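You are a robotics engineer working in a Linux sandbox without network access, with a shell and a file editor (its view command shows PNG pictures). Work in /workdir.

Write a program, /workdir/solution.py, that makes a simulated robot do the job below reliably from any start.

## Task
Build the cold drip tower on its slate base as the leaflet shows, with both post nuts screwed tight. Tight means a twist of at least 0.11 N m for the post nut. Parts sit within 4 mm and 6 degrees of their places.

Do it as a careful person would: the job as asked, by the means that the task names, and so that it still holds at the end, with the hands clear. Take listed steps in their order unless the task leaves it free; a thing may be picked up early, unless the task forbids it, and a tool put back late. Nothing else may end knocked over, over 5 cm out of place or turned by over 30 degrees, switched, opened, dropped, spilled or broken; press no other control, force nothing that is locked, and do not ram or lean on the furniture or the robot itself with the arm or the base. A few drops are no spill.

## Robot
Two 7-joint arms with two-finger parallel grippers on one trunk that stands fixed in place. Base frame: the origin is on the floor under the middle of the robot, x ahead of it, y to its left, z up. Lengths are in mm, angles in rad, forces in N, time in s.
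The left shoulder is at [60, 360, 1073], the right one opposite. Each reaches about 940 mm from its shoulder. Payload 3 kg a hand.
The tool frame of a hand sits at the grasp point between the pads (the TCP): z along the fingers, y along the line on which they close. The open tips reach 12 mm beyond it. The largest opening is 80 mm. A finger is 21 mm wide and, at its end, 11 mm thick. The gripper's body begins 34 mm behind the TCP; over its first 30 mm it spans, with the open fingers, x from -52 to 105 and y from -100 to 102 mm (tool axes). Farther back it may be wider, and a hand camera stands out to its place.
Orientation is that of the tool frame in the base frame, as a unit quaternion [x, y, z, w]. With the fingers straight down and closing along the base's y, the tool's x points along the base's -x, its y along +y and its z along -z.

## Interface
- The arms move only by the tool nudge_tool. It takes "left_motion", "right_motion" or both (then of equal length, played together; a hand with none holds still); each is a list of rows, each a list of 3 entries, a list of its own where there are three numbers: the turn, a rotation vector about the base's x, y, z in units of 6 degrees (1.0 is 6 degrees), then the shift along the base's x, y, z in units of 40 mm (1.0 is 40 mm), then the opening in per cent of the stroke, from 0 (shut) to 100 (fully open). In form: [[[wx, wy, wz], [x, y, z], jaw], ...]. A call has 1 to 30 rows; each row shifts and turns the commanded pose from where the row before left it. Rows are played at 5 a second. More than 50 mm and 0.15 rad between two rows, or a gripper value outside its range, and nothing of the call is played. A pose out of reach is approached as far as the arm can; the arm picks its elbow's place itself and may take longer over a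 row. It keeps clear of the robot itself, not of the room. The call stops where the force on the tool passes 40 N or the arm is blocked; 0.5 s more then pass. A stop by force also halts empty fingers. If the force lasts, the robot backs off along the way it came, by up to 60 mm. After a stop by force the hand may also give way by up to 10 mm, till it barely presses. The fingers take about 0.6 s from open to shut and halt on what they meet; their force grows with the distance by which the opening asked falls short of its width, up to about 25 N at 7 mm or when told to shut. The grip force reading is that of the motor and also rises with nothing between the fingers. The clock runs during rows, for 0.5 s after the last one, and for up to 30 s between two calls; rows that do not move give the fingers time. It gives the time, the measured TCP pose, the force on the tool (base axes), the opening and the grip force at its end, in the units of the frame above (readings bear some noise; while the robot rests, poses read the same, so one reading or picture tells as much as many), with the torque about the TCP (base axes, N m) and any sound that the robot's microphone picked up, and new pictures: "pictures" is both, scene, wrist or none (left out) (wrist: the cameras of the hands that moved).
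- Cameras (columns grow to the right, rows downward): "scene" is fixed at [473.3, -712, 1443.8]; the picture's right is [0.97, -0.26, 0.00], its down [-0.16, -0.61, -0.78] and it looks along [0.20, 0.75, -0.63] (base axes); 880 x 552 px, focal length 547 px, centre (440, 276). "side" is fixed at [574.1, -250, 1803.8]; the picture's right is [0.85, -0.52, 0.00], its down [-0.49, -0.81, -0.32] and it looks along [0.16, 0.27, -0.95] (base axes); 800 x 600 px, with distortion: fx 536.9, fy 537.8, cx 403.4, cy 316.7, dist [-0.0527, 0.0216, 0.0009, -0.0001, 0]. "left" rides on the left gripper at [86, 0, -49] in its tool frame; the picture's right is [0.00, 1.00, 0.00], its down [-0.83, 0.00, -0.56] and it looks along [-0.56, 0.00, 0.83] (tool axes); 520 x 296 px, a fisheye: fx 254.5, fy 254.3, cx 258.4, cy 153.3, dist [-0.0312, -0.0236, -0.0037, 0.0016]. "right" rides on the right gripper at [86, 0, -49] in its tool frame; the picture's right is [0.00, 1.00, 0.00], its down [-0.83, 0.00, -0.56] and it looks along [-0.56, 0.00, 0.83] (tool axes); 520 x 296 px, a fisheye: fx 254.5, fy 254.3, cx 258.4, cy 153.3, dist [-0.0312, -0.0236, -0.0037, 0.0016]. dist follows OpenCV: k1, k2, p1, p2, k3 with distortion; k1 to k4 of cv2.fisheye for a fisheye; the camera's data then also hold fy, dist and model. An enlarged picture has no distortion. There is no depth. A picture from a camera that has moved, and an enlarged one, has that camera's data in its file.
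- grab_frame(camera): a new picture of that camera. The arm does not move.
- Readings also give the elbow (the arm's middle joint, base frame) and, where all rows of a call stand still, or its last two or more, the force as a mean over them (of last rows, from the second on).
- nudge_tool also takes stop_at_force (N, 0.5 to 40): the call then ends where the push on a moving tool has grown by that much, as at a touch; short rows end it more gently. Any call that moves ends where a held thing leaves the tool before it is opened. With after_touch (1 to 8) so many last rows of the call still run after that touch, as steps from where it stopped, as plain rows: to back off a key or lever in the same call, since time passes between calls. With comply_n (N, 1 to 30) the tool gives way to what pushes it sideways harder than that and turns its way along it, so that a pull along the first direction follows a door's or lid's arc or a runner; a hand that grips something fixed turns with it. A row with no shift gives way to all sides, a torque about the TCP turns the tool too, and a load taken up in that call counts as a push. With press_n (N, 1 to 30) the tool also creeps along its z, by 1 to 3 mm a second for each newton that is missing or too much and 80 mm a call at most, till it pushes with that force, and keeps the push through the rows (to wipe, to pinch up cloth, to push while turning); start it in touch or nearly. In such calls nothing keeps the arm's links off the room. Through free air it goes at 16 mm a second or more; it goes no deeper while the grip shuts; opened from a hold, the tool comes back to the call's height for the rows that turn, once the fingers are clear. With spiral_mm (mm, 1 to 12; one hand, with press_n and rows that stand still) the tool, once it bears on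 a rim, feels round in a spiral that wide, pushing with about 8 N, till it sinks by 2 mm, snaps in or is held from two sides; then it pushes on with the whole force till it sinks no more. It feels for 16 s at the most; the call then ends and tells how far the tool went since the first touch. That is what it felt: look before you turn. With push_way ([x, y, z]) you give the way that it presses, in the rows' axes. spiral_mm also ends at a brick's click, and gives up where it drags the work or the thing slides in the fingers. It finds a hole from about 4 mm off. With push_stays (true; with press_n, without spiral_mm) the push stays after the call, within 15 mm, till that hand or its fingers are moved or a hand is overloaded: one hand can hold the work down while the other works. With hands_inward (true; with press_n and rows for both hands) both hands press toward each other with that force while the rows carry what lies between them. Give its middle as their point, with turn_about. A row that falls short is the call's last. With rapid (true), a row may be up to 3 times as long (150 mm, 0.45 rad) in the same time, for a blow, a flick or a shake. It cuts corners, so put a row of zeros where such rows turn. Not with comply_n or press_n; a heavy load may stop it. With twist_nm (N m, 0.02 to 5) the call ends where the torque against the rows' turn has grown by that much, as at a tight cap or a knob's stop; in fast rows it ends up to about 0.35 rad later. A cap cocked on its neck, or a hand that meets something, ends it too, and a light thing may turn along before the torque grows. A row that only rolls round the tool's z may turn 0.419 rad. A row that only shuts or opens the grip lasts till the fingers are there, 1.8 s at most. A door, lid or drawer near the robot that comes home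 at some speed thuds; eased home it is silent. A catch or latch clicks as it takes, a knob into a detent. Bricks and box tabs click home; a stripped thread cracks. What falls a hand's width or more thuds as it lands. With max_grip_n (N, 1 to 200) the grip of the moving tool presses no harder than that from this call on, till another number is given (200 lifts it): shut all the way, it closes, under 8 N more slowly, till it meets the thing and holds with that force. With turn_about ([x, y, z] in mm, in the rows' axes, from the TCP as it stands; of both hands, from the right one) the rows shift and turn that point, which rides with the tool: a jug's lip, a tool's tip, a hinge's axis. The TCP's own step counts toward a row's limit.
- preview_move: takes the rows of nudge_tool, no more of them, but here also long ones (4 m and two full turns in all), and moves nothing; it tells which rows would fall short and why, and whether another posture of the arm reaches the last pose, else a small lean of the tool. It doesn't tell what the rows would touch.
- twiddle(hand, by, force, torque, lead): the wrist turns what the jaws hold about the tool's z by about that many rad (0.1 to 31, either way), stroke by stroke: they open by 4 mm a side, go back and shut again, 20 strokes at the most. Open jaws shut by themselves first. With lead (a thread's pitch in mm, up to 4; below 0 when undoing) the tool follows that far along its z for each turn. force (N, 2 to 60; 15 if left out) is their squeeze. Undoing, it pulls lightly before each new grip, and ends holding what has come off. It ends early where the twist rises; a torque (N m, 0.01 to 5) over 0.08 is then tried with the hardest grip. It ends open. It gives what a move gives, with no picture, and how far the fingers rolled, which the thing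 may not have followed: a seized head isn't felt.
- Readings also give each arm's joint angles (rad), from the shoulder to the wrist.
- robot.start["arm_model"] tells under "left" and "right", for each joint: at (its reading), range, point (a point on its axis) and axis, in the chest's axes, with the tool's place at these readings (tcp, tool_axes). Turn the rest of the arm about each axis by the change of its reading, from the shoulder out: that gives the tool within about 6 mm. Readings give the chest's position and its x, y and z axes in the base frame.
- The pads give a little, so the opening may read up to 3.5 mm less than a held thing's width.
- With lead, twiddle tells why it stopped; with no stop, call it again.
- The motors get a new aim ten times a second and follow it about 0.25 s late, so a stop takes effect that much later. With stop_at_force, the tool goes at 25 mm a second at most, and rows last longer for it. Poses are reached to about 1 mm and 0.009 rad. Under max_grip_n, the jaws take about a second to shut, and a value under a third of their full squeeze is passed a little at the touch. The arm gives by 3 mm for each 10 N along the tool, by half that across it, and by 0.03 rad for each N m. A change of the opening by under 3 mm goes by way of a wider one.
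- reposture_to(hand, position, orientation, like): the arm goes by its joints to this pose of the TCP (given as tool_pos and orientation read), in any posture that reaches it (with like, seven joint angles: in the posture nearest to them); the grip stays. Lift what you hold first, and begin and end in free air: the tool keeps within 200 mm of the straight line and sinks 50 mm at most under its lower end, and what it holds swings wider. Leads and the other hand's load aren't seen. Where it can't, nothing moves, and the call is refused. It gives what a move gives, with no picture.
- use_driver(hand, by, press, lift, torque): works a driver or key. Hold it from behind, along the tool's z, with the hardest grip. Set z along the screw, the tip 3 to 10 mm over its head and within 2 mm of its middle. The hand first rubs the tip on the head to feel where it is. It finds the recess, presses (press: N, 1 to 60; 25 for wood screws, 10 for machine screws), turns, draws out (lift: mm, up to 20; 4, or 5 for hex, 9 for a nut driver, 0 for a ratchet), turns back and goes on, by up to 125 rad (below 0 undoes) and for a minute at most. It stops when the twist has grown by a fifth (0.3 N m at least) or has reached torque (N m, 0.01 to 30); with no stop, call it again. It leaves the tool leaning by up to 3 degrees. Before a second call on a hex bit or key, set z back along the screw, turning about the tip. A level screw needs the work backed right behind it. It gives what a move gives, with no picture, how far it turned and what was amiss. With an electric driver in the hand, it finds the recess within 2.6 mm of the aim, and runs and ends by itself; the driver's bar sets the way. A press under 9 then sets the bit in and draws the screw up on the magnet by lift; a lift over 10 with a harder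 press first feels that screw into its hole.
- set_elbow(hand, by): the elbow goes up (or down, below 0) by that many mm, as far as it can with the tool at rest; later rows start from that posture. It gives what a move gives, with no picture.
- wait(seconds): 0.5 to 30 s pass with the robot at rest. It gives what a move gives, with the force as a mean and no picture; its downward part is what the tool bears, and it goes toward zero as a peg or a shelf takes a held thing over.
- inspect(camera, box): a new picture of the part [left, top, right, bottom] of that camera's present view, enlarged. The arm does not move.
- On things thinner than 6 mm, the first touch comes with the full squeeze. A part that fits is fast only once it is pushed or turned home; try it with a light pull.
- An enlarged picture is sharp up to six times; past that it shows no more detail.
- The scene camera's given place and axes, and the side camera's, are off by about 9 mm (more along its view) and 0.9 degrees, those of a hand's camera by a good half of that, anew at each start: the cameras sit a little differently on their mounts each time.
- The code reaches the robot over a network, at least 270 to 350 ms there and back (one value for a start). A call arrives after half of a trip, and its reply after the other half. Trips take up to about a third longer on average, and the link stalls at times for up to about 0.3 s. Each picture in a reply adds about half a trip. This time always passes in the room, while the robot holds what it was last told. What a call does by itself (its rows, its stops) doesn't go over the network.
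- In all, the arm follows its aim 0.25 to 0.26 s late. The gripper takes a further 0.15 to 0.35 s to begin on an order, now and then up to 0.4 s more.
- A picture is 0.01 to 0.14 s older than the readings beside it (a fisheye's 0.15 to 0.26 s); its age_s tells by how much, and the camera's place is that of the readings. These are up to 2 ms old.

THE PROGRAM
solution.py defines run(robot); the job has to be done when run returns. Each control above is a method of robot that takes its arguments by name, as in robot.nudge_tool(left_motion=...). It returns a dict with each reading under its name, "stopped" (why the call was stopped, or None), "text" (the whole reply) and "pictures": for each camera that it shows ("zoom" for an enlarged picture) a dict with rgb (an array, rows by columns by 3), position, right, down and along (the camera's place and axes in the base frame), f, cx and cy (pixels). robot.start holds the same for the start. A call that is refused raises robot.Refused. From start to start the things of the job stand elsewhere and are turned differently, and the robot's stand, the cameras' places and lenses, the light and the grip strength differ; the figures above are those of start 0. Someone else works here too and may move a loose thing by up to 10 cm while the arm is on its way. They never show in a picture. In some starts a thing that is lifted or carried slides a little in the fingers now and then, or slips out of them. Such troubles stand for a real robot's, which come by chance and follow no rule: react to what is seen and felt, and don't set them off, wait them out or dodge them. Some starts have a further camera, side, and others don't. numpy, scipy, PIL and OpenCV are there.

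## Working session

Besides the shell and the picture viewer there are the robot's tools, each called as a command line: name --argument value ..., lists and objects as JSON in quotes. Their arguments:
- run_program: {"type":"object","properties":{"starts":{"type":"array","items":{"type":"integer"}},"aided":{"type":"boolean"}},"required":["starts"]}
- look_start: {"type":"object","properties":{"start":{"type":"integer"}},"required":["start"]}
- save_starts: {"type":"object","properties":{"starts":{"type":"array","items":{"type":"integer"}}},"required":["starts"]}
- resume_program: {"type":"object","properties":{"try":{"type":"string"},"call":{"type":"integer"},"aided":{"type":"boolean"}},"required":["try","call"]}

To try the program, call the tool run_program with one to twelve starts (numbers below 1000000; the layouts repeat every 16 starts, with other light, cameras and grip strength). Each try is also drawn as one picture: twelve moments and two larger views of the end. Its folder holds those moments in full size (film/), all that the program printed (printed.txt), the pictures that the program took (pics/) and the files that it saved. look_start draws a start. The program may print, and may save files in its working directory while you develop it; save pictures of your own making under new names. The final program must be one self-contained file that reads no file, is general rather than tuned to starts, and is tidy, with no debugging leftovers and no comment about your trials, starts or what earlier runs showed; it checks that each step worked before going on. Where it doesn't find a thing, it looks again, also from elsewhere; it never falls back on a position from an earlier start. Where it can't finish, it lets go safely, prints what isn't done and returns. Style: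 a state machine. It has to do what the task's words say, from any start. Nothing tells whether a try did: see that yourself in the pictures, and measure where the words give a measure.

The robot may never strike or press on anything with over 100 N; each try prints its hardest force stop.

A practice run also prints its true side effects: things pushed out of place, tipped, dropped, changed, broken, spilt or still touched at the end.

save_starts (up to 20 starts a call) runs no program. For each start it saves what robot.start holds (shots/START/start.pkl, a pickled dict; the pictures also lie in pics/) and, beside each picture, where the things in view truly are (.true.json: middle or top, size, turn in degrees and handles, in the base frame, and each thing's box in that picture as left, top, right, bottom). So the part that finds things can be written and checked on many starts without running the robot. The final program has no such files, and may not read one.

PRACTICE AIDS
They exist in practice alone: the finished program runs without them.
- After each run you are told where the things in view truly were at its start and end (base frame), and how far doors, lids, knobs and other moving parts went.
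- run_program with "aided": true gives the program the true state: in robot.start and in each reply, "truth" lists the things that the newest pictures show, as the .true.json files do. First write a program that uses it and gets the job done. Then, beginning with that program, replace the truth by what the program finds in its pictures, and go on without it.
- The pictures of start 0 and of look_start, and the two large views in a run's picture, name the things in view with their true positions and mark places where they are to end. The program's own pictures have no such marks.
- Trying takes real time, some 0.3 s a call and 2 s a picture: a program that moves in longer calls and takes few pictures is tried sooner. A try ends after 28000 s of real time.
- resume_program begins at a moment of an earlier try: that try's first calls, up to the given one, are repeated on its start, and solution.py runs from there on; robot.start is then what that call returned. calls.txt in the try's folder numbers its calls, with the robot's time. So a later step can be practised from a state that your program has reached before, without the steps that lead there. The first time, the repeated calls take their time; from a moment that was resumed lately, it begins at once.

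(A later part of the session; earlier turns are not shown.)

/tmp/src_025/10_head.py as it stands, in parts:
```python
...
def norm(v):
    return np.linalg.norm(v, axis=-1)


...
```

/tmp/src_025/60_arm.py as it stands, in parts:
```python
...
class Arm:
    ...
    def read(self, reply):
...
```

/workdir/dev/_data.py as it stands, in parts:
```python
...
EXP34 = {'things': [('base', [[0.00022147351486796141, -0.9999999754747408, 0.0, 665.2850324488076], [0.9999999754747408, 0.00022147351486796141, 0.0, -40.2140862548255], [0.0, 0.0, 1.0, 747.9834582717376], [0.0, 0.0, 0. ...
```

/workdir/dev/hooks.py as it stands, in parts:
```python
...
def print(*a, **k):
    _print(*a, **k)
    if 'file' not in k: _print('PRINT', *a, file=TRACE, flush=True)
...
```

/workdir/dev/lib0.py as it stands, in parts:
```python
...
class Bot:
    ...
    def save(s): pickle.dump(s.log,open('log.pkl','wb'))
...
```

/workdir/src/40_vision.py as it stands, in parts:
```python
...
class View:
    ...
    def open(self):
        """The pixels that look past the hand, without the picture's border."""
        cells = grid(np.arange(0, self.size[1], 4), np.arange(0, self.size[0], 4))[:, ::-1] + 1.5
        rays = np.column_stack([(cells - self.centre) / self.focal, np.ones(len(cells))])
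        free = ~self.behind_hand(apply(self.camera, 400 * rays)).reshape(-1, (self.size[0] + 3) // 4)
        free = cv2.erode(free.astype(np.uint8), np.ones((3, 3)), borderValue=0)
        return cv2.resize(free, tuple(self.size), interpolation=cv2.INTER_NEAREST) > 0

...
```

```bash
cd /workdir; cat src/70_plan.py
```

```text
# ---------------------------------------------------------------------------------------- plans

@dataclass(frozen=True)
class Step:
    """One part of the leaflet: where its foot goes on the base, and how deep it enters its seat.

    supports are the earlier steps that form the seat; none means the base.
    """
    kind: str
    along: float
    height: float
    entry: float
    supports: tuple = ()


LEAFLET = [
    Step("carafe", 0, 30, 6), Step("dark post", POST_X, 6, 24), Step("dark post", -POST_X, 6, 24),
    Step("funnel", 0, 101, 7, (0,)),
    Step("shelf", 0, 148, 24, (1, 2)),
    Step("glass", 0, 138, 20, (4,)), Step("pale post", POST_X, 158, 14, (1,)), Step("pale post", -POST_X, 158, 14, (2,)),
    Step("basket", 0, 170, 38, (5,)),
    Step("spreader", 0, 211, 7, (8,)),
    Step("shelf", 0, 276, 24, (6, 7)), Step("nut", POST_X, 293.5, 6.5, (6,)), Step("nut", -POST_X, 293.5, 6.5, (7,)),
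    Step("tank", 0, 266, 20, (10,)),
    Step("lid", 0, 349, 7, (13,)), Step("needle", 0, 281, 86, (14,)),
]
UPPER_SHELF = LEAFLET[10]
NUT_TRAVEL, NUT_DROP = 7.5, 2.0

# For each kind: how low the finger tips reach on it, its width there, and how far it is lifted.
HOLDS = {
    "carafe": (54, 58, 35), "dark post": (124, 22, 45), "funnel": (8.5, 58, 35), "shelf": (0.5, 56, 35),
    "glass": (46, 50, 45), "pale post": (100, 22, 35), "basket": (39.5, 52, 35), "spreader": (11.5, 14, 35),
    "nut": (4, 27, 35), "tank": (66, 58, 45), "lid": (8.5, 58, 35), "needle": (89, 17.6, 62),
}
STAND_OFF = 60.0
HOVER = 26.0
AWKWARD = 17.0


@dataclass
class Job:
    """A thing to be taken by an arm at a tool pose and put at a target; step is None off the tower."""
    thing: Thing
    target: np.ndarray
    step: Step
    arm: Arm
    pick: np.ndarray
    cost: float
    origin: np.ndarray = None
    tries: int = 0

    @property
    def entry(self):
        return entry(self.thing.kind, self.step)

    @property
    def drop(self):
        """How far above its seat the thing is let go: a nut finds its thread best when it is free."""
        return NUT_DROP if self.step and self.step.kind == "nut" else 0.0


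def entry(kind, step):
    """How deep a kind enters its seat on the tower, or else its stand."""
    return step.entry if step else HOLDS[kind][2] - HOVER


def drawn_back(pose, by=STAND_OFF):
    return shifted(pose, -by * pose[..., :3, 2])


def opening_for(kind):
    return min(FULL_OPENING, HOLDS[kind][1] + 20)


def spins(kind):
    """The turns about its own axis that leave a kind the same."""
    angles = np.arange(0, 360, 180 if kind == "shelf" else 8) * DEG
    return frame(np.zeros(3), turn(np.outer(angles, UP)))


def grips(kind):
    """Tool poses in a kind's own frame from which to take it, and what speaks against each."""
    tilts = np.array([0, -12, 12, -22, 22, -32, 32, -42, 42, -52, 52, 62, -75, 75, -90, 90]) * DEG
    choices = grid(tilts, [0, 5, 22, 42] if kind == "shelf" else [0, 4.5, 8], [0, 40, 80] if "post" in kind else [0])
    tilt, short, lower = choices[(choices[:, 2] == 0) | (np.abs(choices[:, 0]) > 40 * DEG)].T
    height = HOLDS[kind][0] - lower + 12 * np.cos(tilt) + 10.5 * np.abs(np.sin(tilt))
    zero = np.zeros(len(tilt))
    holds = tool_poses(np.column_stack([short * np.where(tilt < 0, -1, 1), zero, height, zero, zero, tilt]))
    against = 7 * tilt ** 2 + 1.5 * (tilt != 0) + lower / 10
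    if kind == "shelf":
        seen_edge_on = tilt < -15 * DEG
        return holds, against + short / 12 + 3 * seen_edge_on
    return holds, against + short / 2.5


def stance_costs(arm, thing, holds, things, rise, margin=2.5):
    """For each of some holds and each spin: the tool's pose at a thing, and its cost or infinity."""
    room, opening = arm.room, opening_for(thing.kind)
    poses = (thing.pose @ spins(thing.kind) @ holds[:, None]).reshape(-1, 4, 4)
    clear, leeway = np.full(len(poses), AMPLE), np.full(len(poses), np.inf)
    alive = np.arange(len(poses))
    for up, back in ((0, 0), (1, 0), (0, 1), (0.5, 0), (0, 0.33), (0, 0.66)):
        moved = shifted(poses[alive], up * rise * UP - back * STAND_OFF * poses[alive, :3, 2])
        gaps, slack = room.clearance(arm.limb, moved, opening, things)
        if not up:
            balls = hand_balls(opening)
            own = thing.distance(apply(moved, balls[:, :3])) - balls[:, 3]
            gaps = np.where(own.min(axis=1) > 2 * margin - 3, gaps, -1)
        clear[alive], leeway[alive] = np.minimum(clear[alive], gaps), np.minimum(leeway[alive], slack)
        alive = alive[np.minimum(clear[alive], leeway[alive] + 0.5) > margin]
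        if not len(alive):
            break
    costs = np.full(len(poses), np.inf)
    if len(alive):
        costs[alive] = 40 / clear[alive] + 50 / (leeway[alive] + 8)
        costs[alive] += 0.25 * np.abs(arm.limb.state(poses[alive])[:, 3] + arm.limb.side * 0.8)
    for pose in arm.shunned:
        costs += 12 * np.exp(-np.sum(((poses - pose) * [2, 2, 2, 0.03]) ** 2, axis=(1, 2)))
    return poses.reshape(len(holds), -1, 4, 4), costs.reshape(len(holds), -1)


def plan(arms, thing, target, step, things, limit=1000):
    """The best way to take a thing and put it at a target, if one costs less than a limit."""
    holds, against = grips(thing.kind)
    things = [other for other in things if other is not thing]
    best = None
    for some in np.array_split(np.argsort(against), -(-len(against) // 6)):
        for arm in arms:
            if limit < against[some].min() + 4:
                return best
            picks, costs = stance_costs(arm, thing, holds[some], things, HOLDS[thing.kind][2])
            total = against[some] + costs.min(axis=1)
            able = total < limit
            if able.any():
                there, rise = Thing(thing.kind, target), HOVER + entry(thing.kind, step)
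                total[able] += stance_costs(arm, there, holds[some][able], things, rise)[1].min(axis=1)
            k = total.argmin()
            if total[k] < limit:
                best, limit = Job(thing, target, step, arm, picks[k, costs[k].argmin()], total[k]), total[k]
    return best


def nominal(base, step):
    """The pose that the leaflet gives a part."""
    return base.pose @ frame([step.along, 0, step.height])


def screwed_down(base, step):
    return shifted(nominal(base, step), -NUT_TRAVEL * UP)


def matches(thing, pose):
    """Whether a thing is at a pose, but for a spin that leaves it the same."""
    off = thing.middle - Thing(thing.kind, pose).middle
    swing = norm(thing.pose[:3, 2] - pose[:3, 2])
    if thing.kind == "shelf":
        swing = max(swing, norm(np.cross(thing.pose[:3, 0], pose[:3, 0])))
    doubt = thing.shape.height / 80
    return norm(off[:2]) < 4 + doubt and abs(off[2]) < 2.8 + doubt and swing < 5 * DEG


def threaded(thing, base, step):
    """Whether a thing is a nut on the thread of its post, which it would lift if it were pulled."""
    return thing.kind == "nut" and norm(spot(thing.pose) - spot(nominal(base, step), -NUT_TRAVEL / 2)) < 7


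def screwing(arms, nut, step, things):
    """The job of taking a nut from straight above to screw it down, for the arm on its side; or None."""
    base = arms[0].room.base
    down = screwed_down(base, step)
    down[:2, 3] = spot(nut.pose)[:2]
    arm = max(arms, key=lambda arm: arm.limb.side * (spot(down) - spot(base.pose))[1])
    hold = tool_poses(np.array([[0, 0, 19.0, 0, 0, 0]]))
    picks, costs = stance_costs(arm, Thing("nut", down), hold, [other for other in things if other is not nut], 0)
    return Job(nut, down, step, arm, picks[0, costs.argmin()], costs.min()) if np.isfinite(costs.min()) else None


def bracing(arm, shelf, things):
    """The tool pose at which an arm holds the upper shelf by one end, clear of the other hand; or None."""
    tilts = np.array([-35, -45, -55, -65, 55, 65, 75]) * DEG
    holds = tool_poses(np.array([[POST_X * np.sign(tilt), 0, 6, 0, 0, tilt] for tilt in tilts]))
    others = [other for other in things if other is not shelf] + [arm.other.sweep]
    poses, costs = stance_costs(arm, shelf, holds, others, 0)
    costs += 3 * tilts[:, None] ** 2
    return poses.reshape(-1, 4, 4)[costs.argmin()] if np.isfinite(costs.min()) else None


def seat(base, step, supports, near):
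    """The pose of a part on its supports as they stand, spun about its axis as near a pose as it goes.

    It errs toward the leaflet's place, so that the play of the parts does not add up.
    """
    pose = nominal(base, step)
    if supports:
        mouths = np.array([spot(other.pose, spot(pose, step.entry)[2] - spot(other.pose)[2]) for other in supports])
        pose[:2, 3] += 0.75 * (mouths.mean(axis=0) - spot(pose))[:2]
        skew = (mouths[0] - mouths[-1]) @ pose[:3, 1] / (2 * POST_X)
        pose[:3, :3] = turn(0.5 * skew * UP) @ pose[:3, :3]
    spin = wrap(heading(near) - heading(pose))
    return pose @ frame(rotation=turn((np.round(spin / np.pi) * np.pi if step.kind == "shelf" else spin) * UP))


def room_by(room, seated, step, thing):
    """The things that will be in the room when it is a step's turn and the thing is taken for it."""
    if step is next(step for step in LEAFLET if step not in seated):
        return room.things
    index = LEAFLET.index(step)
    built = [Thing(other.kind, nominal(room.base, other)) for other in LEAFLET[:index] if other not in seated]
    used = {other.kind for other in built}
    return built + [other for other in room.things
                    if other.kind not in used or other is thing or other in seated.values()]


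def free_places(room, thing):
    """Poses in which a thing can rest clear of all else: upright, or, if it lies, lying some other way."""
    others = room.without(thing) + [Thing(step.kind, nominal(room.base, step)) for step in LEAFLET]
    upright, poses = room.base.pose[:3, :3], []
    rotations = [upright]
    if thing.kind in ("dark post", "needle", "glass", "tank"):
        poses = [frame(spot(stand.pose), upright) for stand in room.things if stand.kind == STANDS[thing.kind]]
        poses, rotations = [pose for pose in poses if not overlaps(Thing(thing.kind, pose), others)], []
    lying = list(turn(np.outer(np.arange(0, 360, 60) * DEG, UP)) @ thing.pose[:3, :3])
    places, balls = room.places(20, border=-50), thing.shape.balls
    points = np.column_stack([places, np.full(len(places), room.floor + 5)])
    space = np.min([other.distance(points) for other in others], axis=0) - thing.shape.radius * (thing.kind != "shelf")
    worth = np.minimum(space, 75) - 0.25 * np.abs(places[:, 0] - spot(room.base.pose)[0] + 20)
    worth -= 0.08 * norm(places - thing.middle[:2]) + 1000 * (space < 25)
    for k in range(8):
        place = places[worth.argmax()]
        worth[norm(places - place) < 60] = -np.inf
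        for rotation in rotations + lying * (k < 3 and bool(lean(thing.pose) > 30 * DEG)):
            pose = resting(thing.kind, rotation, place, room.floor)
            if room.gaps(apply(pose, balls[:, :3]), balls[:, 3], others).min() > 15:
                poses.append(pose)
    return poses


def shift_aside(arms, room, seated, thing, step, limit):
    """A job that stands a thing elsewhere, if that and its step from there cost less than a limit."""
    others, best = [other for other in room_by(room, seated, step, thing) if other is not thing], None
    for pose in free_places(room, thing):
        later = plan(arms, Thing(thing.kind, pose), nominal(room.base, step), step, others, limit - 4)
        job = later and plan(arms, thing, pose, None, room.things, limit - later.cost)
        if job:
            best, limit = job, job.cost + later.cost - 3
    return best


def next_job(arms, room, seated, vetted):
    """The next step of the leaflet; but first a part is moved that would be hard to get at its turn."""
    todo = [step for step in LEAFLET if step not in seated]
    first = None
    for kind in dict.fromkeys(step.kind for step in todo):
        things = [thing for thing in room.things if thing.kind == kind and thing not in seated.values()]
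        turns = [step for step in todo if step.kind == kind]
        if kind != todo[0].kind and all(thing in vetted for thing in things):
            continue
        jobs = {(thing, step): plan(arms, thing, nominal(room.base, step), step, room_by(room, seated, step, thing))
                for thing in things for step in turns}
        costs = {pair: job.cost if job else 1000 for pair, job in jobs.items()}
        pairs = min((list(zip(order, turns)) for order in itertools.permutations(things)),
                    key=lambda pairs: sum(costs[pair] for pair in pairs))
        for thing, step in pairs:
            if costs[thing, step] > AWKWARD and (thing not in vetted or step is todo[0]):
                job = shift_aside(arms, room, seated, thing, step, costs[thing, step] - 2)
                if job:
                    return job
            vetted.append(thing)
            if step is todo[0]:
                first = jobs[thing, step]
    return first
```

```bash
cd /workdir; cat src/80_builder.py
```

```text
# -------------------------------------------------------------------------------- state machine

SETBACKS_ALLOWED, SURVEYS_ALLOWED, DEADLOCKS_ALLOWED = 16, 3, 2
PROBES = [(1.3, 0), (-1.3, 0), (0, 1.2), (0, -1.2), (2.6, 0), (-2.6, 0), (0, 0)]
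NUT_PUSH, NUT_SNUG, NUT_TIGHT = 7.0, 0.16, 0.3
NUT_STROKE, STROKES_ALLOWED = 5.1, 12


class Builder:
    """The state machine. Each state is a method that returns the next state, or None at the end."""

    def __init__(self, robot):
        self.robot, self.room = robot, Room()
        self.arms = [Arm(robot, name, self.room) for name in ("left", "right")]
        self.arms[0].other, self.arms[1].other = self.arms[::-1]
        self.scout = Scout(self.arms, self.room)
        self.seated, self.tight, self.vetted = {}, set(), []
        self.job, self.helper, self.reviewed = None, None, False
        self.setbacks = self.surveys = self.deadlocks = 0

    def run(self):
        state = self.get_ready
        while state and self.setbacks < SETBACKS_ALLOWED + 6:
            try:
                state = state()
            except (Trouble, self.robot.Refused) as trouble:
                print(f"{state.__name__}: {trouble}")
                self.setbacks += 1
                state = self.recover
        undone = [step.kind for step in LEAFLET if step not in self.seated]
        undone += ["tightening a nut" for _ in self.slack_nuts()]
        print("not done: " + ", ".join(undone) if undone else "the tower is built")

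    def slack_nuts(self):
        return [step for step in self.seated if step.kind == "nut" and step not in self.tight]

    # Choosing what to do

    def get_ready(self):
        for arm in self.arms:
            arm.go(arm.rest, last=8.0)
        self.scout.find_base()
        self.scout.calibrate()
        return self.choose

    def choose(self):
        self.job = None
        todo = [step for step in LEAFLET if step not in self.seated]
        if self.setbacks >= SETBACKS_ALLOWED:
            return self.finish
        if not todo and not self.slack_nuts():
            return self.finish if self.reviewed else self.review
        if not set(self.scout.missing()) - {"ring"}:
            self.surveys = 1
        elif self.surveys < SURVEYS_ALLOWED:
            return self.survey
        for step in self.slack_nuts():
            self.job = screwing(self.arms, self.seated[step], step, self.room.things)
            return self.approach if self.job else self.finish
        self.job = next_job(self.arms, self.room, self.seated, self.vetted)
        return self.approach if self.job else self.look_anew

    def look_anew(self):
        """There is no way to the next part as the room is known, so the loose things are found anew."""
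        self.deadlocks += 1
        if self.deadlocks > DEADLOCKS_ALLOWED:
            return self.finish
        self.room.things = [thing for thing in self.room.things
                            if thing.kind not in HOLDS or thing in self.seated.values()]
        self.surveys = 1
        return self.survey

    def survey(self):
        self.surveys += 1
        self.scout.survey(again=self.surveys > 1)
        return self.choose

    # Fetching

    def sight(self, reach):
        """Finds the job's thing where it stands before the open hand; the pick follows it."""
        job, thing = self.job, self.job.thing
        view = job.arm.look_at(thing, border=reach + 5)
        swing = 0.02 if thing.shape.height > 100 else 0.003
        spread = [2, 2, 0.3, swing, swing, 0.03] if lean(thing.pose) < 4 * DEG else [2, 2, 1, 0.05, 0.05, 0.05]
        found, share = locate([view], thing, [reach, reach, 0, 0, 0, 0], spread, self.room.things)
        if share < 0.55 and credit([view], found, share) < 0.35:
            raise Trouble(f"the {thing.kind} is not where it was")
        job.pick = found.pose @ inverse(thing.pose) @ job.pick
        thing.pose = found.pose

    def approach(self):
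        job, arm = self.job, self.job.arm
        self.scout.make_way(arm)
        arm.opening = opening_for(job.thing.kind)
        arm.travel(drawn_back(job.pick))
        self.sight(8)
        arm.go(drawn_back(job.pick, STAND_OFF - 10))
        if arm.feel(spot(drawn_back(job.pick, 6)) - spot(arm.aim), 6, step=4):
            raise Trouble(f"the hand met something over the {job.thing.kind}")
        return self.brace if job.step in self.seated else self.grasp

    @staticmethod
    def clasp(arm, kind):
        """Shuts the fingers on a thing of some kind."""
        arm.set_jaws(0)
        if abs(arm.gap + 1.5 - HOLDS[kind][1]) > 3.5:
            raise Trouble(f"the fingers closed to {arm.gap} mm on the {kind}")

    def grasp(self):
        job, arm = self.job, self.job.arm
        self.sight(4)
        if arm.steer(job.pick, force=6):
            raise Trouble(f"the hand met something at the {job.thing.kind}")
        self.clasp(arm, job.thing.kind)
        job.origin = job.thing.pose
        arm.hold(job.thing)
        return self.lift

    def lift(self):
        arm = self.job.arm
        if arm.feel(HOLDS[arm.held.kind][2] * UP, 15, step=5):
            raise Trouble(f"the {arm.held.kind} does not come up")
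        self.gauge(arm.look_at(arm.held, border=10))
        return self.carry

    def gauge(self, view):
        """Measures how the held thing sits in the fingers; it may have slid or swung in them."""
        arm, thing = self.job.arm, self.job.thing
        side = arm.tool[:3, 1]
        axes = np.column_stack([np.cross(side, unit(across(UP, side))), side, unit(across(UP, side))])
        share = 0.0
        for search, step in (([3, 1, 5, 0, 0.05, 0], 1.0), ([10, 0, 20, 0, 0.5, 0], 2.0)):
            if share < 0.7:
                fit = locate([view], thing, search, [2, 1, 3, 0.008, 0.02, 0.01], self.room.things,
                             spot(arm.tool), axes, step)
                if not share or fit[1] > share + 0.05:
                    found, share = fit
        if share < 0.35:
            raise Trouble(f"the {thing.kind} is not to be seen in the fingers")
        thing.pose = found.pose
        arm.hold(thing)

    def carry(self):
        job, arm = self.job, self.job.arm
        poses, costs = stance_costs(arm, Thing(job.thing.kind, job.target), inverse(arm.grip)[None],
                                    self.room.without(job.thing), HOVER + job.entry, margin=0.5)
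        if not np.isfinite(costs.min()):
            raise Trouble(f"the {job.thing.kind} can't be set down as it is held")
        pose = poses[0, costs.argmin()]
        job.target = pose @ arm.grip
        arm.travel(shifted(pose, (HOVER + job.entry) * UP))
        return self.align

    # Seating

    def size_up(self):
        """Measures the held thing and its seat in one picture."""
        job, arm = self.job, self.job.arm
        mouth = box_around(spot(job.target, job.entry), [job.thing.shape.radius + 12] * 2 + [15])
        view = arm.look(np.vstack([mouth, apply(arm.held.pose, arm.held.shape.hull(8))]))
        self.gauge(view)
        if job.step:
            supports = [self.seated[LEAFLET[k]] for k in job.step.supports]
            for support in supports:
                found, share = locate([view], support, [1, 1, 0, 0, 0, 0], [1, 1, 0, 0, 0, 0], self.room.things)
                if share > 0.55:
                    support.pose = shifted(support.pose, 0.7 * (spot(found.pose) - spot(support.pose)))
            job.target = seat(self.room.base, job.step, supports, job.target)

    def hover(self, gap, aside=(0, 0)):
        """Holds the thing upright, its foot that far over the mouth of its seat; aside is along the pads and across."""
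        job, arm = self.job, self.job.arm
        side = unit(across(arm.tool[:3, 1], UP))
        pose = shifted(job.target, [*aside, job.entry + gap] @ np.array([np.cross(side, UP), side, UP]))
        pose = pose @ inverse(arm.grip)
        if norm(turn_vector(pose[:3, :3] @ arm.tool[:3, :3].T)) > 8 * DEG:
            raise Trouble(f"the {job.thing.kind} has turned in the fingers")
        arm.steer(pose, force=5)

    def align(self):
        for gap in (12, 3):
            self.size_up()
            self.hover(gap)
        return self.enter

    def shortfall(self):
        """How far the held thing is above its place; of a shelf, the higher hole counts."""
        thing = self.job.thing
        slant = POST_X * abs(thing.pose[2, 0]) if thing.kind == "shelf" else 0
        return thing.middle[2] - Thing(thing.kind, self.job.target).middle[2] + slant

    def lower(self, force, to=None):
        """Lowers the held thing to a shortfall, or else all the way; tells whether it met that force."""
        to = to or self.job.drop or -4
        return self.job.arm.feel(-max(self.shortfall() - to, 0.5) * UP, force, step=1.5)

    def enter(self):
        """Lowers the thing a little way into its seat; where it lands on the rim, it is tried to each side."""
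        job = self.job
        inside = max(job.drop + 2, job.entry - 2.5)
        for aside in PROBES:
            self.lower(3.5, job.entry - 7 if job.entry > 10 else None)
            if self.shortfall() > inside - 2 or job.thing.kind == "shelf":
                self.size_up()
            if self.shortfall() < inside:
                return self.insert
            job.arm.feel((5 if job.thing.kind == "shelf" else 3) * UP, 10)
            self.hover(2.5, aside)
        raise Trouble(f"the {job.thing.kind} does not enter its seat")

    def insert(self):
        """Lowers the thing home; if it binds on the way, it is set straight and pushed a little harder."""
        job = self.job
        home = job.drop + 2
        if self.shortfall() > home:
            self.lower(3.5)
        if self.shortfall() > home:
            self.size_up()
        if self.shortfall() > home:
            self.hover(self.shortfall() - job.entry)
            self.lower(11)
        return self.release

    def release(self):
        job, arm = self.job, self.job.arm
        arm.held, job.thing.pose = None, job.target
        if job.drop:
            self.unhook()
        arm.set_jaws(opening_for(job.thing.kind))
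        if self.helper:
            self.unbrace()
        arm.go(drawn_back(arm.aim))
        return self.verify

    # Screwing

    def unhook(self):
        """Eases the pads off a nut, whose ribs can cling to them."""
        arm = self.job.arm
        arm.set_jaws(HOLDS["nut"][1] + 8)
        arm.feel(-3 * UP, 8, step=1.0)
        arm.play(arm.aim @ frame(rotation=turn(np.outer([1, 2, 3, 2, 1, 0], -0.07 * UP))), stop_at_force=8)

    def brace(self):
        """The other hand holds the shelf, which the nut would else drag round until the far post tips."""
        helper = self.job.arm.other
        pose = bracing(helper, self.seated[UPPER_SHELF], self.room.things)
        if pose is None:
            raise Trouble("the shelf can't be held")
        helper.opening = FULL_OPENING
        helper.travel(drawn_back(pose))
        self.helper = helper
        if helper.steer(pose, force=5):
            helper.shunned.append(pose)
            raise Trouble("the hand met something at the shelf")
        self.clasp(helper, "shelf")
        return self.screw

    def unbrace(self):
        helper, self.helper = self.helper, None
        helper.set_jaws(FULL_OPENING)
        helper.feel(spot(drawn_back(helper.aim)) - spot(helper.aim), 15, step=5)
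        helper.retire()

    def stroke(self, angle, step, twist):
        """Takes the nut anew and turns it, pushing so that its post stays; tells whether it met that twist."""
        job, arm = self.job, self.job.arm
        arm.opening = HOLDS["nut"][1] + 11
        arm.steer(frame(spot(job.pick), turn_between(arm.tool[:3, 2], -UP) @ arm.tool[:3, :3]), force=20)
        arm.roll(-angle - 0.5, 0.4)
        self.clasp(arm, "nut")
        return bool(arm.roll(angle, step, press_n=NUT_PUSH, twist_nm=twist))

    def screw(self):
        for _ in range(STROKES_ALLOWED):
            if self.stroke(NUT_STROKE, 0.3, NUT_SNUG):
                return self.tighten
        raise Trouble("the nut does not come down")

    def tighten(self):
        """Turns on to a firm twist; should the pads slip first, the nut has to bear the lesser one again."""
        if not (self.stroke(2.0, 0.15, NUT_TIGHT) or self.stroke(0.6, 0.15, NUT_SNUG)):
            raise Trouble("the nut does not come tight")
        self.tight.add(self.job.step)
        return self.release

    # Checking

    def verify(self):
        job, thing = self.job, self.job.thing
        view = job.arm.look_at(thing, border=10)
        found, share = locate([view], thing, [3, 3, 7, 0, 0, 0], [2, 2, 2, 0.02, 0.02, 0.02], self.room.things)
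        if share < 0.35 or not matches(found, job.target):
            raise Trouble(f"the {thing.kind} is not seen in its place")
        thing.pose = locate([view], thing, [3, 3, 0, 0, 0, 0], [2, 2, 0, 0, 0, 0.01], self.room.things)[0].pose
        return self.note

    def note(self):
        """Notes whether the job's thing, where it was last seen, is in its place on the tower."""
        step, thing = self.job.step, self.job.thing
        if step:
            self.seated.pop(step, None)
            if matches(thing, nominal(self.room.base, step)) or threaded(thing, self.room.base, step):
                self.seated[step] = thing
            if not matches(thing, screwed_down(self.room.base, step)):
                self.tight.discard(step)
        return self.choose

    def review(self):
        """Looks over the whole tower once more; a part that is not seen in its place is looked for."""
        self.reviewed, base, self.job = True, self.room.base, None
        views = [view for height in (300, 130)
                 for view in self.scout.watch_twice(box_around(spot(base.pose, height), [30, 95, 100]), 330, base)]
        for step, thing in self.seated.items():
            if views and locate(views, thing, [2, 2, 2, 0, 0, 0], [2, 2, 2, 0, 0, 0], self.room.things)[1] < 0.35:
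                self.job = Job(thing, thing.pose, step, self.arms[0], self.arms[0].aim, 0)
                return self.recheck
        return self.finish

    def finish(self):
        self.job = None
        self.scout.make_way(None)
        return None

    # Setbacks

    def recover(self):
        """Draws back from where it went wrong, and goes on with the thing if it is still in the fingers."""
        job = self.job
        if not job:
            for arm in self.arms:
                arm.feel(20 * UP, 15, step=5)
            return self.choose if self.room.base or self.setbacks >= SETBACKS_ALLOWED else self.get_ready
        arm = job.arm
        if not arm.held:
            return self.withdraw
        job.tries += 1
        if job.tries > 4 or self.setbacks > SETBACKS_ALLOWED + 1:
            return self.let_go
        arm.shunned.append(job.target @ inverse(arm.grip))
        if norm((spot(job.thing.pose) - spot(job.target))[:2]) < 20:
            arm.feel(max(HOVER + job.entry - self.shortfall(), 1) * UP, 15, step=4)
        if job.tries > 2 or self.setbacks >= SETBACKS_ALLOWED:
            job.step, job.target = None, job.origin
        return self.lift if norm(spot(job.thing.pose) - spot(job.origin)) < 20 else self.carry

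    def withdraw(self):
        """Takes the empty hand away; the thing is looked for first where it was taken or was to go."""
        job, arm = self.job, self.job.arm
        arm.shunned.append(job.pick)
        arm.set_jaws(max(arm.gap, opening_for(job.thing.kind)))
        if self.helper:
            self.unbrace()
        arm.feel(spot(drawn_back(arm.aim, 40)) - spot(arm.aim), 15, step=5)
        if job.origin is None:
            return self.recheck
        for pose in (job.target, job.origin):
            if norm((Thing(job.thing.kind, pose).middle - job.thing.middle)[:2]) < 30:
                job.thing.pose = pose
                return self.recheck
        return self.seek

    def let_go(self):
        """Sets the held thing down on whatever is under it."""
        arm = self.job.arm
        arm.feel((self.room.floor - MAT_THICKNESS - spot(arm.tool)[2]) * UP, 4, step=4)
        self.job.target = self.job.thing.pose
        return self.release

    def recheck(self):
        """Looks from two sides whether the job's thing is about where it should be."""
        thing, share, _ = self.scout.examine(self.job.thing, self.scout.close_views(self.job.thing))
        if share < 0.5:
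            return self.seek
        self.job.thing.pose = thing.pose
        return self.note

    def seek(self):
        job, self.job = self.job, None
        self.room.things.remove(job.thing)
        self.seated.pop(job.step, None)
        self.tight.discard(job.step)
        self.scout.look_round(job.thing.middle, 150)
        return self.choose


def run(robot):
    Builder(robot).run()
```

```bash
cd /workdir; cat src/65_scout.py; cat dev/hooks.py; cat dev/inject.py; cat dev/f.sh
```

```text
# ------------------------------------------------------------------------------------- scouting

STOCK = {"shelf": 2, "pale post": 2, "dark post": 2, "tank": 1, "spreader": 1, "carafe": 1, "lid": 1,
         "needle": 1, "basket": 1, "funnel": 1, "nut": 2, "ring": 2, "glass": 1}
SURE, LIKELY, DOUBTFUL = 0.62, 0.48, 0.25
LOOKING_HEIGHT = 195.0


class Scout:
    """Finds the things of the room with the hand cameras."""

    def __init__(self, arms, room):
        self.arms, self.room = arms, room

    def make_way(self, arm):
        """Sends every other arm to rest."""
        for other in self.arms:
            if other is not arm:
                other.retire()

    def watch(self, points, distance=320.0, unlike=(), subject=None):
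        """A picture of some points, by preference from another side than some views; in a list, empty if none."""
        point, choices = points.mean(axis=0), []
        for arm in (arm for arm in self.arms if not arm.held):
            poses = arm.viewpoints(point, distance, np.arange(-180, 180, 15) * DEG, np.arange(-15, 61, 15) * DEG)
            clear, leeway = arm.clearance(poses)
            poses = poses[(clear > 25) & (leeway > 8) & (spot(poses)[:, 2] > self.room.floor + LOOKING_HEIGHT)]
            if not len(poses):
                continue
            eyes, states = spot(poses @ arm.eye), arm.limb.state(poses)
            costs = norm((states - arm.limb.state(arm.aim)) * STATE_SCALE) / 600 + 0.5 * np.abs(states[:, 5])
            costs += np.clip(-arm.limb.side * (point[1] - self.room.middle[1]) / 80, 0, 3)
            for view in unlike:
                costs += 5 * np.maximum(0.65 - norm(unit(eyes - point) - unit(spot(view.camera) - point)), 0)
            for other in self.room.without(subject):
                costs += sum(other.hides(eyes, corner) for corner in (points + 2 * point)[::len(points) // 6] / 3) / 4
            choices += [(cost, arm, pose) for cost, pose in zip(costs, poses)]
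        for _, arm, pose in sorted(choices, key=lambda choice: choice[0])[:6]:
            if arm.route(pose) is not None:
                self.make_way(arm)
                arm.travel(pose)
                return [arm.look(points)]
        return []

    def watch_twice(self, points, distance=320.0, subject=None):
        first = self.watch(points, distance, subject=subject)
        return first + self.watch(points, distance, first, subject)

    def find_base(self):
        """Looks along the table until a picture shows the base."""
        places = grid(np.arange(540, 820, 5), np.arange(-400, 400, 5))
        for y in (0, -130, 130, -260, 260):
            views = self.watch(box_around(np.array([680.0, y, TABLE_HEIGHT]), [130, 200, 0]), 380)
            poses = resting("base", attitudes("base", True)[0], places, TABLE_HEIGHT)
            scores = sightings(views, "base", poses, 6)
            if scores.max() > 0.72:
                self.room.base = Thing("base", poses[scores.argmax()])
                self.room.things = [self.room.base]
                return
        raise Trouble("the base is not to be seen")

    def calibrate(self):
        """Learns how each hand's camera sits, and the base's exact pose, from all round the base."""
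        base = self.room.base
        top = spot(base.pose, base.shape.height)
        views = []
        for arm in self.arms:
            self.make_way(arm)
            for yaw, tilt, distance, aside in ((0, 0, 330, 170), (0, 0, 330, -110), (-65, 0, 240, 0), (0, -18, 260, 0),
                                               (0, 0, 330, 0), (80, 0, 240, 0), (165, 10, 240, 0), (165, 34, 260, 0)):
                pose = arm.viewpoints(top + [0, arm.limb.side * aside, 0], distance,
                                      [-arm.limb.side * yaw * DEG], [tilt * DEG])
                if arm.clearance(pose)[0] > 20:
                    arm.travel(pose[0])
                    views.append(arm.look(box_around(top, [60, 110, 0])))
        if calibrate(views, base) < 0.8:
            self.room.base, self.room.things = None, []
            for arm in self.arms:
                arm.mount[:] = np.eye(4)
            raise Trouble("the pictures of the base do not agree")

    def missing(self):
        kinds = [thing.kind for thing in self.room.things]
        return [kind for kind, count in STOCK.items() for _ in range(count - kinds.count(kind))]

    def close_views(self, thing):
        points = apply(thing.pose, thing.shape.hull(14))
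        return self.watch_twice(points, 270, thing) or self.watch_twice(points, 400, thing)

    def examine(self, guess, views):
        """A thing near a guess as close views show it, the share of its outline in them, and its credit."""
        if not views:
            return guess, 0.0, 0.0
        swing = 4 / max(guess.shape.radius, guess.shape.height / 1.5)
        thing, share = locate(views, guess, [6, 6, 6, swing, swing, 0], [2, 2, 2, 0.1, 0.1, 0.1],
                              self.room.things, step=2.0)
        return thing, share, credit(views, thing, share)

    def identify(self, guess):
        """A thing on the table from close by, and its credit; it may well lie otherwise than guessed."""
        views = self.close_views(guess)
        thing, _, worth = self.examine(guess, views)
        found = [(thing, worth)]
        if views and worth < SURE:
            places = guess.middle[:2] + grid(steps(9, 3), steps(9, 3))
            found += search(views, guess.kind, self.room, places, self.room.things, False, 8)
        return max(found, key=lambda pair: pair[1])

    def take_stock(self, views, places, again=False):
        """Adds to the room those missing things that the views show over some places."""
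        for upright in (True, False):
            for kind in dict.fromkeys(self.missing()):
                if not upright and (kind == "ring" or kind not in TINTS and len(places) > 8000):
                    continue
                count = self.missing().count(kind) + (2 if kind in TINTS else 5)
                doubted = []
                for guess, worth in search(views, kind, self.room, places, self.room.things, upright, count):
                    if worth > DOUBTFUL and kind in self.missing() and not overlaps(guess, self.room.things + doubted):
                        thing = guess
                        if not upright or worth < SURE and kind != "ring":
                            thing, worth = self.identify(guess)
                        if worth > (LIKELY if kind != "ring" else 0.3):
                            self.room.add(thing, with_stand=not again)
                        else:
                            doubted.append(guess)

    def survey(self, again=False):
        """Looks over the whole mat."""
        views = []
        for y in (330, 200, 65, -330, -200, -65):
            for x in (-105, 105):
                patch = box_around(np.append(self.room.middle + [x, y], self.room.floor + 40), [135, 140, 40])
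                views += self.watch(patch, 330, views[-2:-1] if again else ())
        self.take_stock(views, self.room.places(4), again)

    def look_round(self, point, reach):
        """Looks for the missing things near a point."""
        patch = box_around(np.append(point[:2], self.room.floor + 40), [reach + 30, reach + 30, 40])
        places = self.room.places(4)
        self.take_stock(self.watch_twice(patch, 340), places[norm(places - point[:2]) < reach], again=True)
import pickle, time, os, traceback
np.set_printoptions(precision=1, suppress=True, linewidth=220)
LOG = []; TAG = {'tag': '', 'n': 0, 'clock': 0, 'truth': {}}; TRACE = open('trace.txt', 'w')
def tr(*a):
    print(*a, file=TRACE, flush=True)
_print = print
def print(*a, **k):
    _print(*a, **k)
    if 'file' not in k: _print('PRINT', *a, file=TRACE, flush=True)
class Spy:
    def __init__(s, r): s.r = r; s.start = r.start; s.Refused = r.Refused
    def __getattr__(s, name):
        f = getattr(s.r, name)
        def call(**k):
            TAG['n'] += 1
            if TAG['clock'] > globals().get('CAP', 1900): raise RuntimeError('time cap')
            r = f(**k)
            TAG['clock'] = r.get('clock', TAG['clock'])
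            if r.get('truth'):
                T = r['truth']; TAG['truth'] = T.get('things', T) if isinstance(T, dict) else T
            if name in ('inspect', 'grab_frame') and 'heard' in r['text']: tr('    heard in', name, [l for l in r['text'].splitlines() if 'heard' in l])
            if name not in ('inspect', 'grab_frame'):
                h = k.get('hand') or ('left' if 'left_motion' in k else 'right')
                opt = {a: b for a, b in k.items() if 'motion' not in a}
                extra = [l for l in r['text'].splitlines() if not l.startswith(('left_', 'right_', 'chest', 'clock', 'left joints', 'right joints'))]
                q = r[h + '_joint angles']; extra.sort(key=lambda l: 'heard' not in l)
                if abs(q[2]) > 0.6 or abs(q[4]) > 1.5: extra.append(f"Q {q} ypr={np.degrees(Rotation.from_matrix(Rotation.from_quat(r[h+'_orientation']).as_matrix() @ DOWNWARD).as_euler('ZXY'))}")
                if opt or extra :
                    tr(f"    #{TAG['n']} {name} {opt} p={r[h+'_tool_pos']} F={r[h+'_wrist_force']} M={r[h+'_moment']} gap={r[h+'_finger_gap']}", ' | '.join(extra).replace('the force on the tool changed by as much as was asked; the commanded pose now lies on the row\'s line, as far along as the tool got', 'FORCE').replace('the torque grew by the amount asked; the commanded pose is now the measured one', 'TORQUE')[:420])
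            return r
        return call
_look = Arm.look_at_box
def _logged(self, box):
    v = _look(self, box)
    LOG.append(dict(tag=TAG['tag'], arm=self.name, f=v.focal, c=v.centre + .5, stated=v.stated, mount=v.mount, tool=v.tool, gap=v.gap, truth=TAG['truth'],
                    things=[(t.kind, t.pose.copy()) for t in self.room.things], held=self.room.things.index(self.held) if self.held else None,
                    png=cv2.imencode('.png', v.rgb)[1].tobytes()))
    v.index = len(LOG) - 1
    return v
Arm.look_at_box = _logged
_locate = locate
def locate(views, thing, *a, **k):
    f, s = _locate(views, thing, *a, **k)
    if TAG['tag'].split()[0] not in ('get_ready', 'choose', 'seek', 'survey'):
        e = LOG[views[0].index]; e.setdefault('found', []).append((f.kind, f.pose, s))
        tr(f"    v{views[0].index} {thing.kind} share={s:.2f} credit={credit(views, f, s):.2f} d={spot(f.pose) - spot(thing.pose)} at={spot(f.pose)} lean={f.pose[:2, 2] / DEG}")
    return f, s
_search = search
def search(views, kind, room, places, others, upright=True, count=4):
    t0 = time.process_time(); F = _search(views, kind, room, places, others, upright, count)
    tr(f"    search {kind} up={upright} n={len(places)} v{[v.index for v in views[:1] + views[-1:]]} {time.process_time() - t0:.0f}s", [(t.middle.round().astype(int).tolist(), int(lean(t.pose) / DEG), round(float(c), 2)) for t, c in F[:4]])
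    return F
_examine = Scout.examine
def _confirm(self, g, views):
    t, s, c = _examine(self, g, views); tr(f"    examine {g.kind} {g.middle} v{len(LOG) - 1} ->", t.middle, round(lean(t.pose) / DEG), round(s, 2), round(c, 2)); return t, s, c
Scout.examine = _confirm
def _wrap(name):
    f = getattr(Builder, name)
    def g(self, *a, **k):
        j = self.job
        TAG['tag'] = name + (' ' + j.thing.kind if j else '')
        tr(f"{TAG['tag']} #{TAG['n']} t={TAG['clock']} cpu={time.process_time():.0f}" + (f" {j.arm.name} cost={j.cost:.0f} step={j.step and LEAFLET.index(j.step)} from={j.thing.middle} tilt={lean(j.pick) / DEG - 180:.0f}" if name == 'approach' else '')
           + (f" short={self.shortfall():.2f} tool={j.arm.limb.state(j.arm.tool)[3:] / DEG}" if name in ('enter', 'insert', 'release', 'screw') else ''))
        if name in ('enter', 'approach', 'release', 'withdraw', 'brace'):
            SNAP[TAG['n']] = snapshot(self)
        if AIDED and name in ('verify', 'screw', 'tighten', 'recover') and j:
            self.robot.grab_frame(camera=j.arm.name); TAG['n'] -= 0; P = j.thing.middle
            tr('    TRUTH', [(t['name'][-7:], [int(c) for c in t['centre']], int(t['yaw']), t['tilt']) for t in TAG['truth'] if norm(np.array(t['centre']) - P) < (120 if j.thing.kind == 'nut' else 15)])
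        return f(self, *a, **k)
    g.__name__ = name; setattr(Builder, name, g)
SNAP = {}
def snapshot(b):
    T = b.room.things; ix = lambda t: T.index(t) if t in T else None; j = b.job
    st = b.robot.start
    return dict(start=dict(arm_model=st['arm_model'], pictures={h: {k: v for k, v in st['pictures'][h].items() if k != 'rgb'} for h in ('left', 'right')}), lag=[(a.lag.copy(), a.misreading.copy()) for a in b.arms], state=TAG['tag'].split()[0], things=[(t.kind, t.pose.copy()) for t in T], seated={LEAFLET.index(s): ix(t) for s, t in b.seated.items()}, vetted=[ix(t) for t in b.vetted if t in T], tight=[LEAFLET.index(s) for s in b.tight],
                arms=[(a.mount.copy(), a.aim.copy(), a.opening, ix(a.held), a.grip, a.eye) for a in b.arms],
                job=(ix(j.thing), j.target.copy(), j.step and LEAFLET.index(j.step), b.arms.index(j.arm), j.pick.copy(), j.cost))
def restore(b, S):
    T = b.room.things = [Thing(k, np.array(p)) for k, p in S['things']]; b.room.base = T[0]
    b.seated = {LEAFLET[k]: T[i] for k, i in S['seated'].items()}; b.vetted = [T[i] for i in S['vetted']]; b.tight = {LEAFLET[k] for k in S.get('tight', [])}; b.surveys = 1
    for a, (m, aim, op, h, g, eye) in zip(b.arms, S['arms']):
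        a.mount[:] = m; a.aim = np.array(aim); a.opening = op; a.held = None if h is None else T[h]; a.grip = None if g is None else np.array(g); a.eye = np.array(eye); a.lag, a.misreading = S.get('lag', [[np.zeros(3)] * 2] * 2)[b.arms.index(a)] + np.zeros((2, 3))
        if a.held: a.held.pose = a.tool @ a.grip; a.width = a.gap
    i, tg, st, ai, pk, c = S['job']; b.job = Job(T[i], np.array(tg), None if st is None else LEAFLET[st], b.arms[ai], np.array(pk), c, T[i].pose)
for _n in 'get_ready choose survey approach seek grasp lift carry align enter insert brace screw tighten release verify recover withdraw let_go recheck finish review look_anew'.split():
    if hasattr(Builder, _n): _wrap(_n)
def run(robot):
    global AIDED; AIDED = 'truth' in robot.start
    try:
        spy = Spy(robot)
        if 'RESUME' in globals():
            spy.start = dict(robot.wait(seconds=0.5)); spy.start.update(RESUME['start']); RESUME['n'] += 1
            for p in spy.start['pictures'].values(): p['rgb'] = np.zeros((296, 520, 3))
        b = Builder(spy)
        if 'RESUME' in globals():
            restore(b, RESUME); TAG['n'] = RESUME['n']; nxt = globals().get('EXPERIMENT') and (lambda: EXPERIMENT(b)) or getattr(b, RESUME['state'])
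            b.get_ready = lambda: nxt
            TAG['tag'] = 'resume'
        b.run()
    except Exception:
        tr(traceback.format_exc()); raise
    finally:
        pickle.dump(LOG, open('log.pkl', 'wb')); pickle.dump(SNAP, open('snap.pkl', 'wb')); tr('END', TAG['n'], TAG['clock'], time.process_time())
CAP = 2250
# kind: (rise, sideways shift, tilt deg, which pick of that kind)
TOPPLE, PLAIN = (45, 14, 10, 0), (70, 0, 0, 0)
DROPS = {9: {'needle': TOPPLE}, 10: {'tank': (45, 22, 20, 0)}, 13: {'needle': PLAIN}, 15: {}, 4: {'lid': (80, 5, 20, 0)},
         1: {'dark post': TOPPLE, 'basket': (45, 0, 42, 0)}, 3: {'pale post': TOPPLE, 'spreader': (70, 0, 25, 0)},
         5: {'glass': (45, 20, 20, 0), 'nut': (80, 0, 40, 0)}, 6: {'shelf': (70, 0, 8, 0), 'carafe': (80, 0, 5, 0)},
         0: {'funnel': (80, 0, 20, 0), 'dark post': PLAIN, 'tank': PLAIN}, 8: {'shelf': (70, 6, 0, 1), 'pale post': (45, 14, 10, 1)}}
def layout(robot):
    T = robot.start['truth']; T = T.get('things', T) if isinstance(T, dict) else T
    P = np.array([t['centre'][:2] for t in T])
    return min(SIG, key=lambda l: norm(P[:, None] - np.array(SIG[l])).min(axis=1).sum())
_carry = Builder.carry
def carry(self):
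    job, arm = self.job, self.job.arm; kind = job.thing.kind; plan = DROPS.get(TAG['layout'], {})
    if kind in plan and job.step and plan[kind][3] <= sum(s.kind == kind for s in self.seated):
        rise, off, tilt, _ = plan.pop(kind); way = unit(across(np.array([600, self.room.middle[1] * .5 + job.thing.middle[1] * .5, 0]) - job.thing.middle, UP))
        R = turn(np.cross(UP, way) * tilt * DEG); mid = job.thing.middle
        pose = frame(mid + rise * UP + off * way + R @ (spot(arm.aim) - mid), R @ arm.aim[:3, :3])
        if arm.clearance(pose[None])[1][0] < 2: pose = shifted(arm.aim, rise * UP + off * way)
        tr('PRINT INJECT drop', kind); arm.go(pose); held, arm.held = arm.held, None
        arm.set_jaws(arm.gap + 14); arm.held = held; arm.set_jaws(0)
    return _carry(self)
Builder.carry = carry
def probe34(spy):
    b = Builder(spy); b.room.things = [Thing(k, np.array(p)) for k, p in EXP34['things']]; b.room.base = b.room.things[0]; TAG['tag'] = 'probe'
    for a in b.arms: a.go(a.rest, last=8.0)
    arm = b.arms[1]; pick = np.array(EXP34['pick']); arm.opening = 47
    for yaw in (0, 4, -4, 8, -8, 0):
        p = frame(spot(pick), turn(yaw * DEG * UP) @ pick[:3, :3])
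        arm.travel(drawn_back(p)); arm.go(drawn_back(p, 50)); met = arm.feel(spot(drawn_back(p, 6)) - spot(arm.aim), 6, step=4)
        for cam in ('scene', 'side'):
            try: spy.grab_frame(camera=cam)
            except spy.Refused: pass
        tr('PROBE', yaw, met, spot(arm.tool), [(t['centre'], t['tilt']) for t in TAG['truth'] if 'needle' in t['name']])
        arm.go(drawn_back(p))
_run = run
def run(robot):
    TAG['layout'] = layout(robot) if 'truth' in robot.start else None; tr('LAYOUT', TAG['layout'])
    if TAG['layout'] == 2: return probe34(Spy(robot))
    _run(robot)
#!/bin/bash
# usage: f.sh run lines [width]
sed -n $2p /workdir/runs/$1*/trace.txt | sed -e "s/nudge_tool //; s/'stop_at_force': //; s/(left hand)//; s/(right hand)//; s/  */ /g; s/share=/s/; s/credit=/c/; s/stopped in row/STOP/; s/Q \[.*//; s/{'press_n': 7.0, 'twist_nm': 0.1}/PRESS/" | cut -c1-${3:-200}
```

```bash
cd /workdir; grep -n PROBE runs/026_start34/trace.txt | cut -c1-260; ls runs/026_start34/pics | tail -40
```

```text
3:PROBE 0 False [ 535.3 -222.5  772.8] [([605.0, -281.0, 799.0], 3)]
5:PROBE 4 False [ 534.3 -223.1  771.4] [([605.0, -281.0, 799.0], 2)]
7:PROBE -4 True [ 536.5 -228.3  800.7] [([605.0, -281.0, 799.0], 3)]
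9:PROBE 8 False [ 535.6 -223.7  772.1] [([605.0, -281.0, 799.0], 2)]
11:PROBE -8 True [ 536.2 -231.5  807.8] [([605.0, -281.0, 799.0], 2)]
13:PROBE 0 False [ 534.8 -222.3  773.2] [([605.0, -281.0, 799.0], 3)]
000_left.json
000_left.png
000_right.json
000_right.png
000_scene.json
000_scene.png
000_side.json
000_side.png
010_scene.json
010_scene.png
011_side.json
011_side.png
017_scene.json
017_scene.png
018_side.json
018_side.png
024_scene.json
024_scene.png
025_side.json
025_side.png
031_scene.json
031_scene.png
032_side.json
032_side.png
038_scene.json
038_scene.png
039_side.json
039_side.png
045_scene.json
045_scene.png
046_side.json
046_side.png
```

```bash
cd /workdir; cat runs/026_start34/trace.txt | cut -c1-300; python3 - <<'E'
import pickle,numpy as np
exec(open('dev/_data.py').read())
np.set_printoptions(precision=2,suppress=True)
print(np.array(EXP34['pick']))
for k,p in EXP34['things']:
    p=np.array(p)
    if np.linalg.norm(p[:2,3]-[560,-240])<170: print(k,p[:3,3])
E
python3 - <<'E'
from PIL import Image
import json
ims=[Image.open(f'/workdir/runs/026_start34/pics/{n}.png') for n in ('038_scene','039_side','024_scene','025_side')]
print([i.size for i in ims])
W=Image.new('RGB',(1680,1200))
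W.paste(ims[0],(0,0));W.paste(ims[1],(880,0));W.paste(ims[2],(0,600));W.paste(ims[3],(880,600))
W.save('/workdir/dev/m.png')
E
```

```text
LAYOUT 2
    #6 nudge_tool {'stop_at_force': 6} p=[535.3, -222.5, 772.8] F=[-0.6, 2.4, 2.8] M=[-0.29, -0.19, 0.13] gap=47.0 
PROBE 0 False [ 535.3 -222.5  772.8] [([605.0, -281.0, 799.0], 3)]
    #12 nudge_tool {'stop_at_force': 6} p=[534.3, -223.1, 771.4] F=[-0.2, -0.5, 1.2] M=[0.03, 0.01, 0.02] gap=47.0 
PROBE 4 False [ 534.3 -223.1  771.4] [([605.0, -281.0, 799.0], 2)]
    #18 nudge_tool {'stop_at_force': 6} p=[536.5, -228.3, 800.7] F=[0.1, -0.2, 0.1] M=[0.03, -0.01, -0.01] gap=47.0 stopped in row 6 (right hand): FORCE
PROBE -4 True [ 536.5 -228.3  800.7] [([605.0, -281.0, 799.0], 3)]
    #24 nudge_tool {'stop_at_force': 6} p=[535.6, -223.7, 772.1] F=[-0.5, 0.2, 1.1] M=[-0.01, -0.02, -0.03] gap=47.0 
PROBE 8 False [ 535.6 -223.7  772.1] [([605.0, -281.0, 799.0], 2)]
    #30 nudge_tool {'stop_at_force': 6} p=[536.2, -231.5, 807.8] F=[-0.8, 0.3, 0.5] M=[-0.03, -0.03, 0.01] gap=47.0 stopped in row 4 (right hand): FORCE
PROBE -8 True [ 536.2 -231.5  807.8] [([605.0, -281.0, 799.0], 2)]
    #36 nudge_tool {'stop_at_force': 6} p=[534.8, -222.3, 773.2] F=[-0.7, 2.3, 2.2] M=[-0.25, -0.13, 0.17] gap=47.0 
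PROBE 0 False [ 534.8 -222.3  773.2] [([605.0, -281.0, 799.0], 3)]
[[   0.27   -0.96   -0.06  534.37]
 [  -0.94   -0.28    0.2  -222.06]
 [  -0.21    0.     -0.98  765.9 ]
 [   0.      0.      0.      1.  ]]
tank [ 554.28 -124.16  747.98]
spreader [ 606.4  -366.12  747.98]
lid [ 701.42 -292.09  747.98]
needle [ 604.95 -280.58  747.98]
needle stand [ 604.95 -280.58  747.98]
nut [ 534.37 -222.06  747.98]
ring [ 710.4  -205.07  747.98]
[(880, 552), (800, 600), (880, 552), (800, 600)]
```

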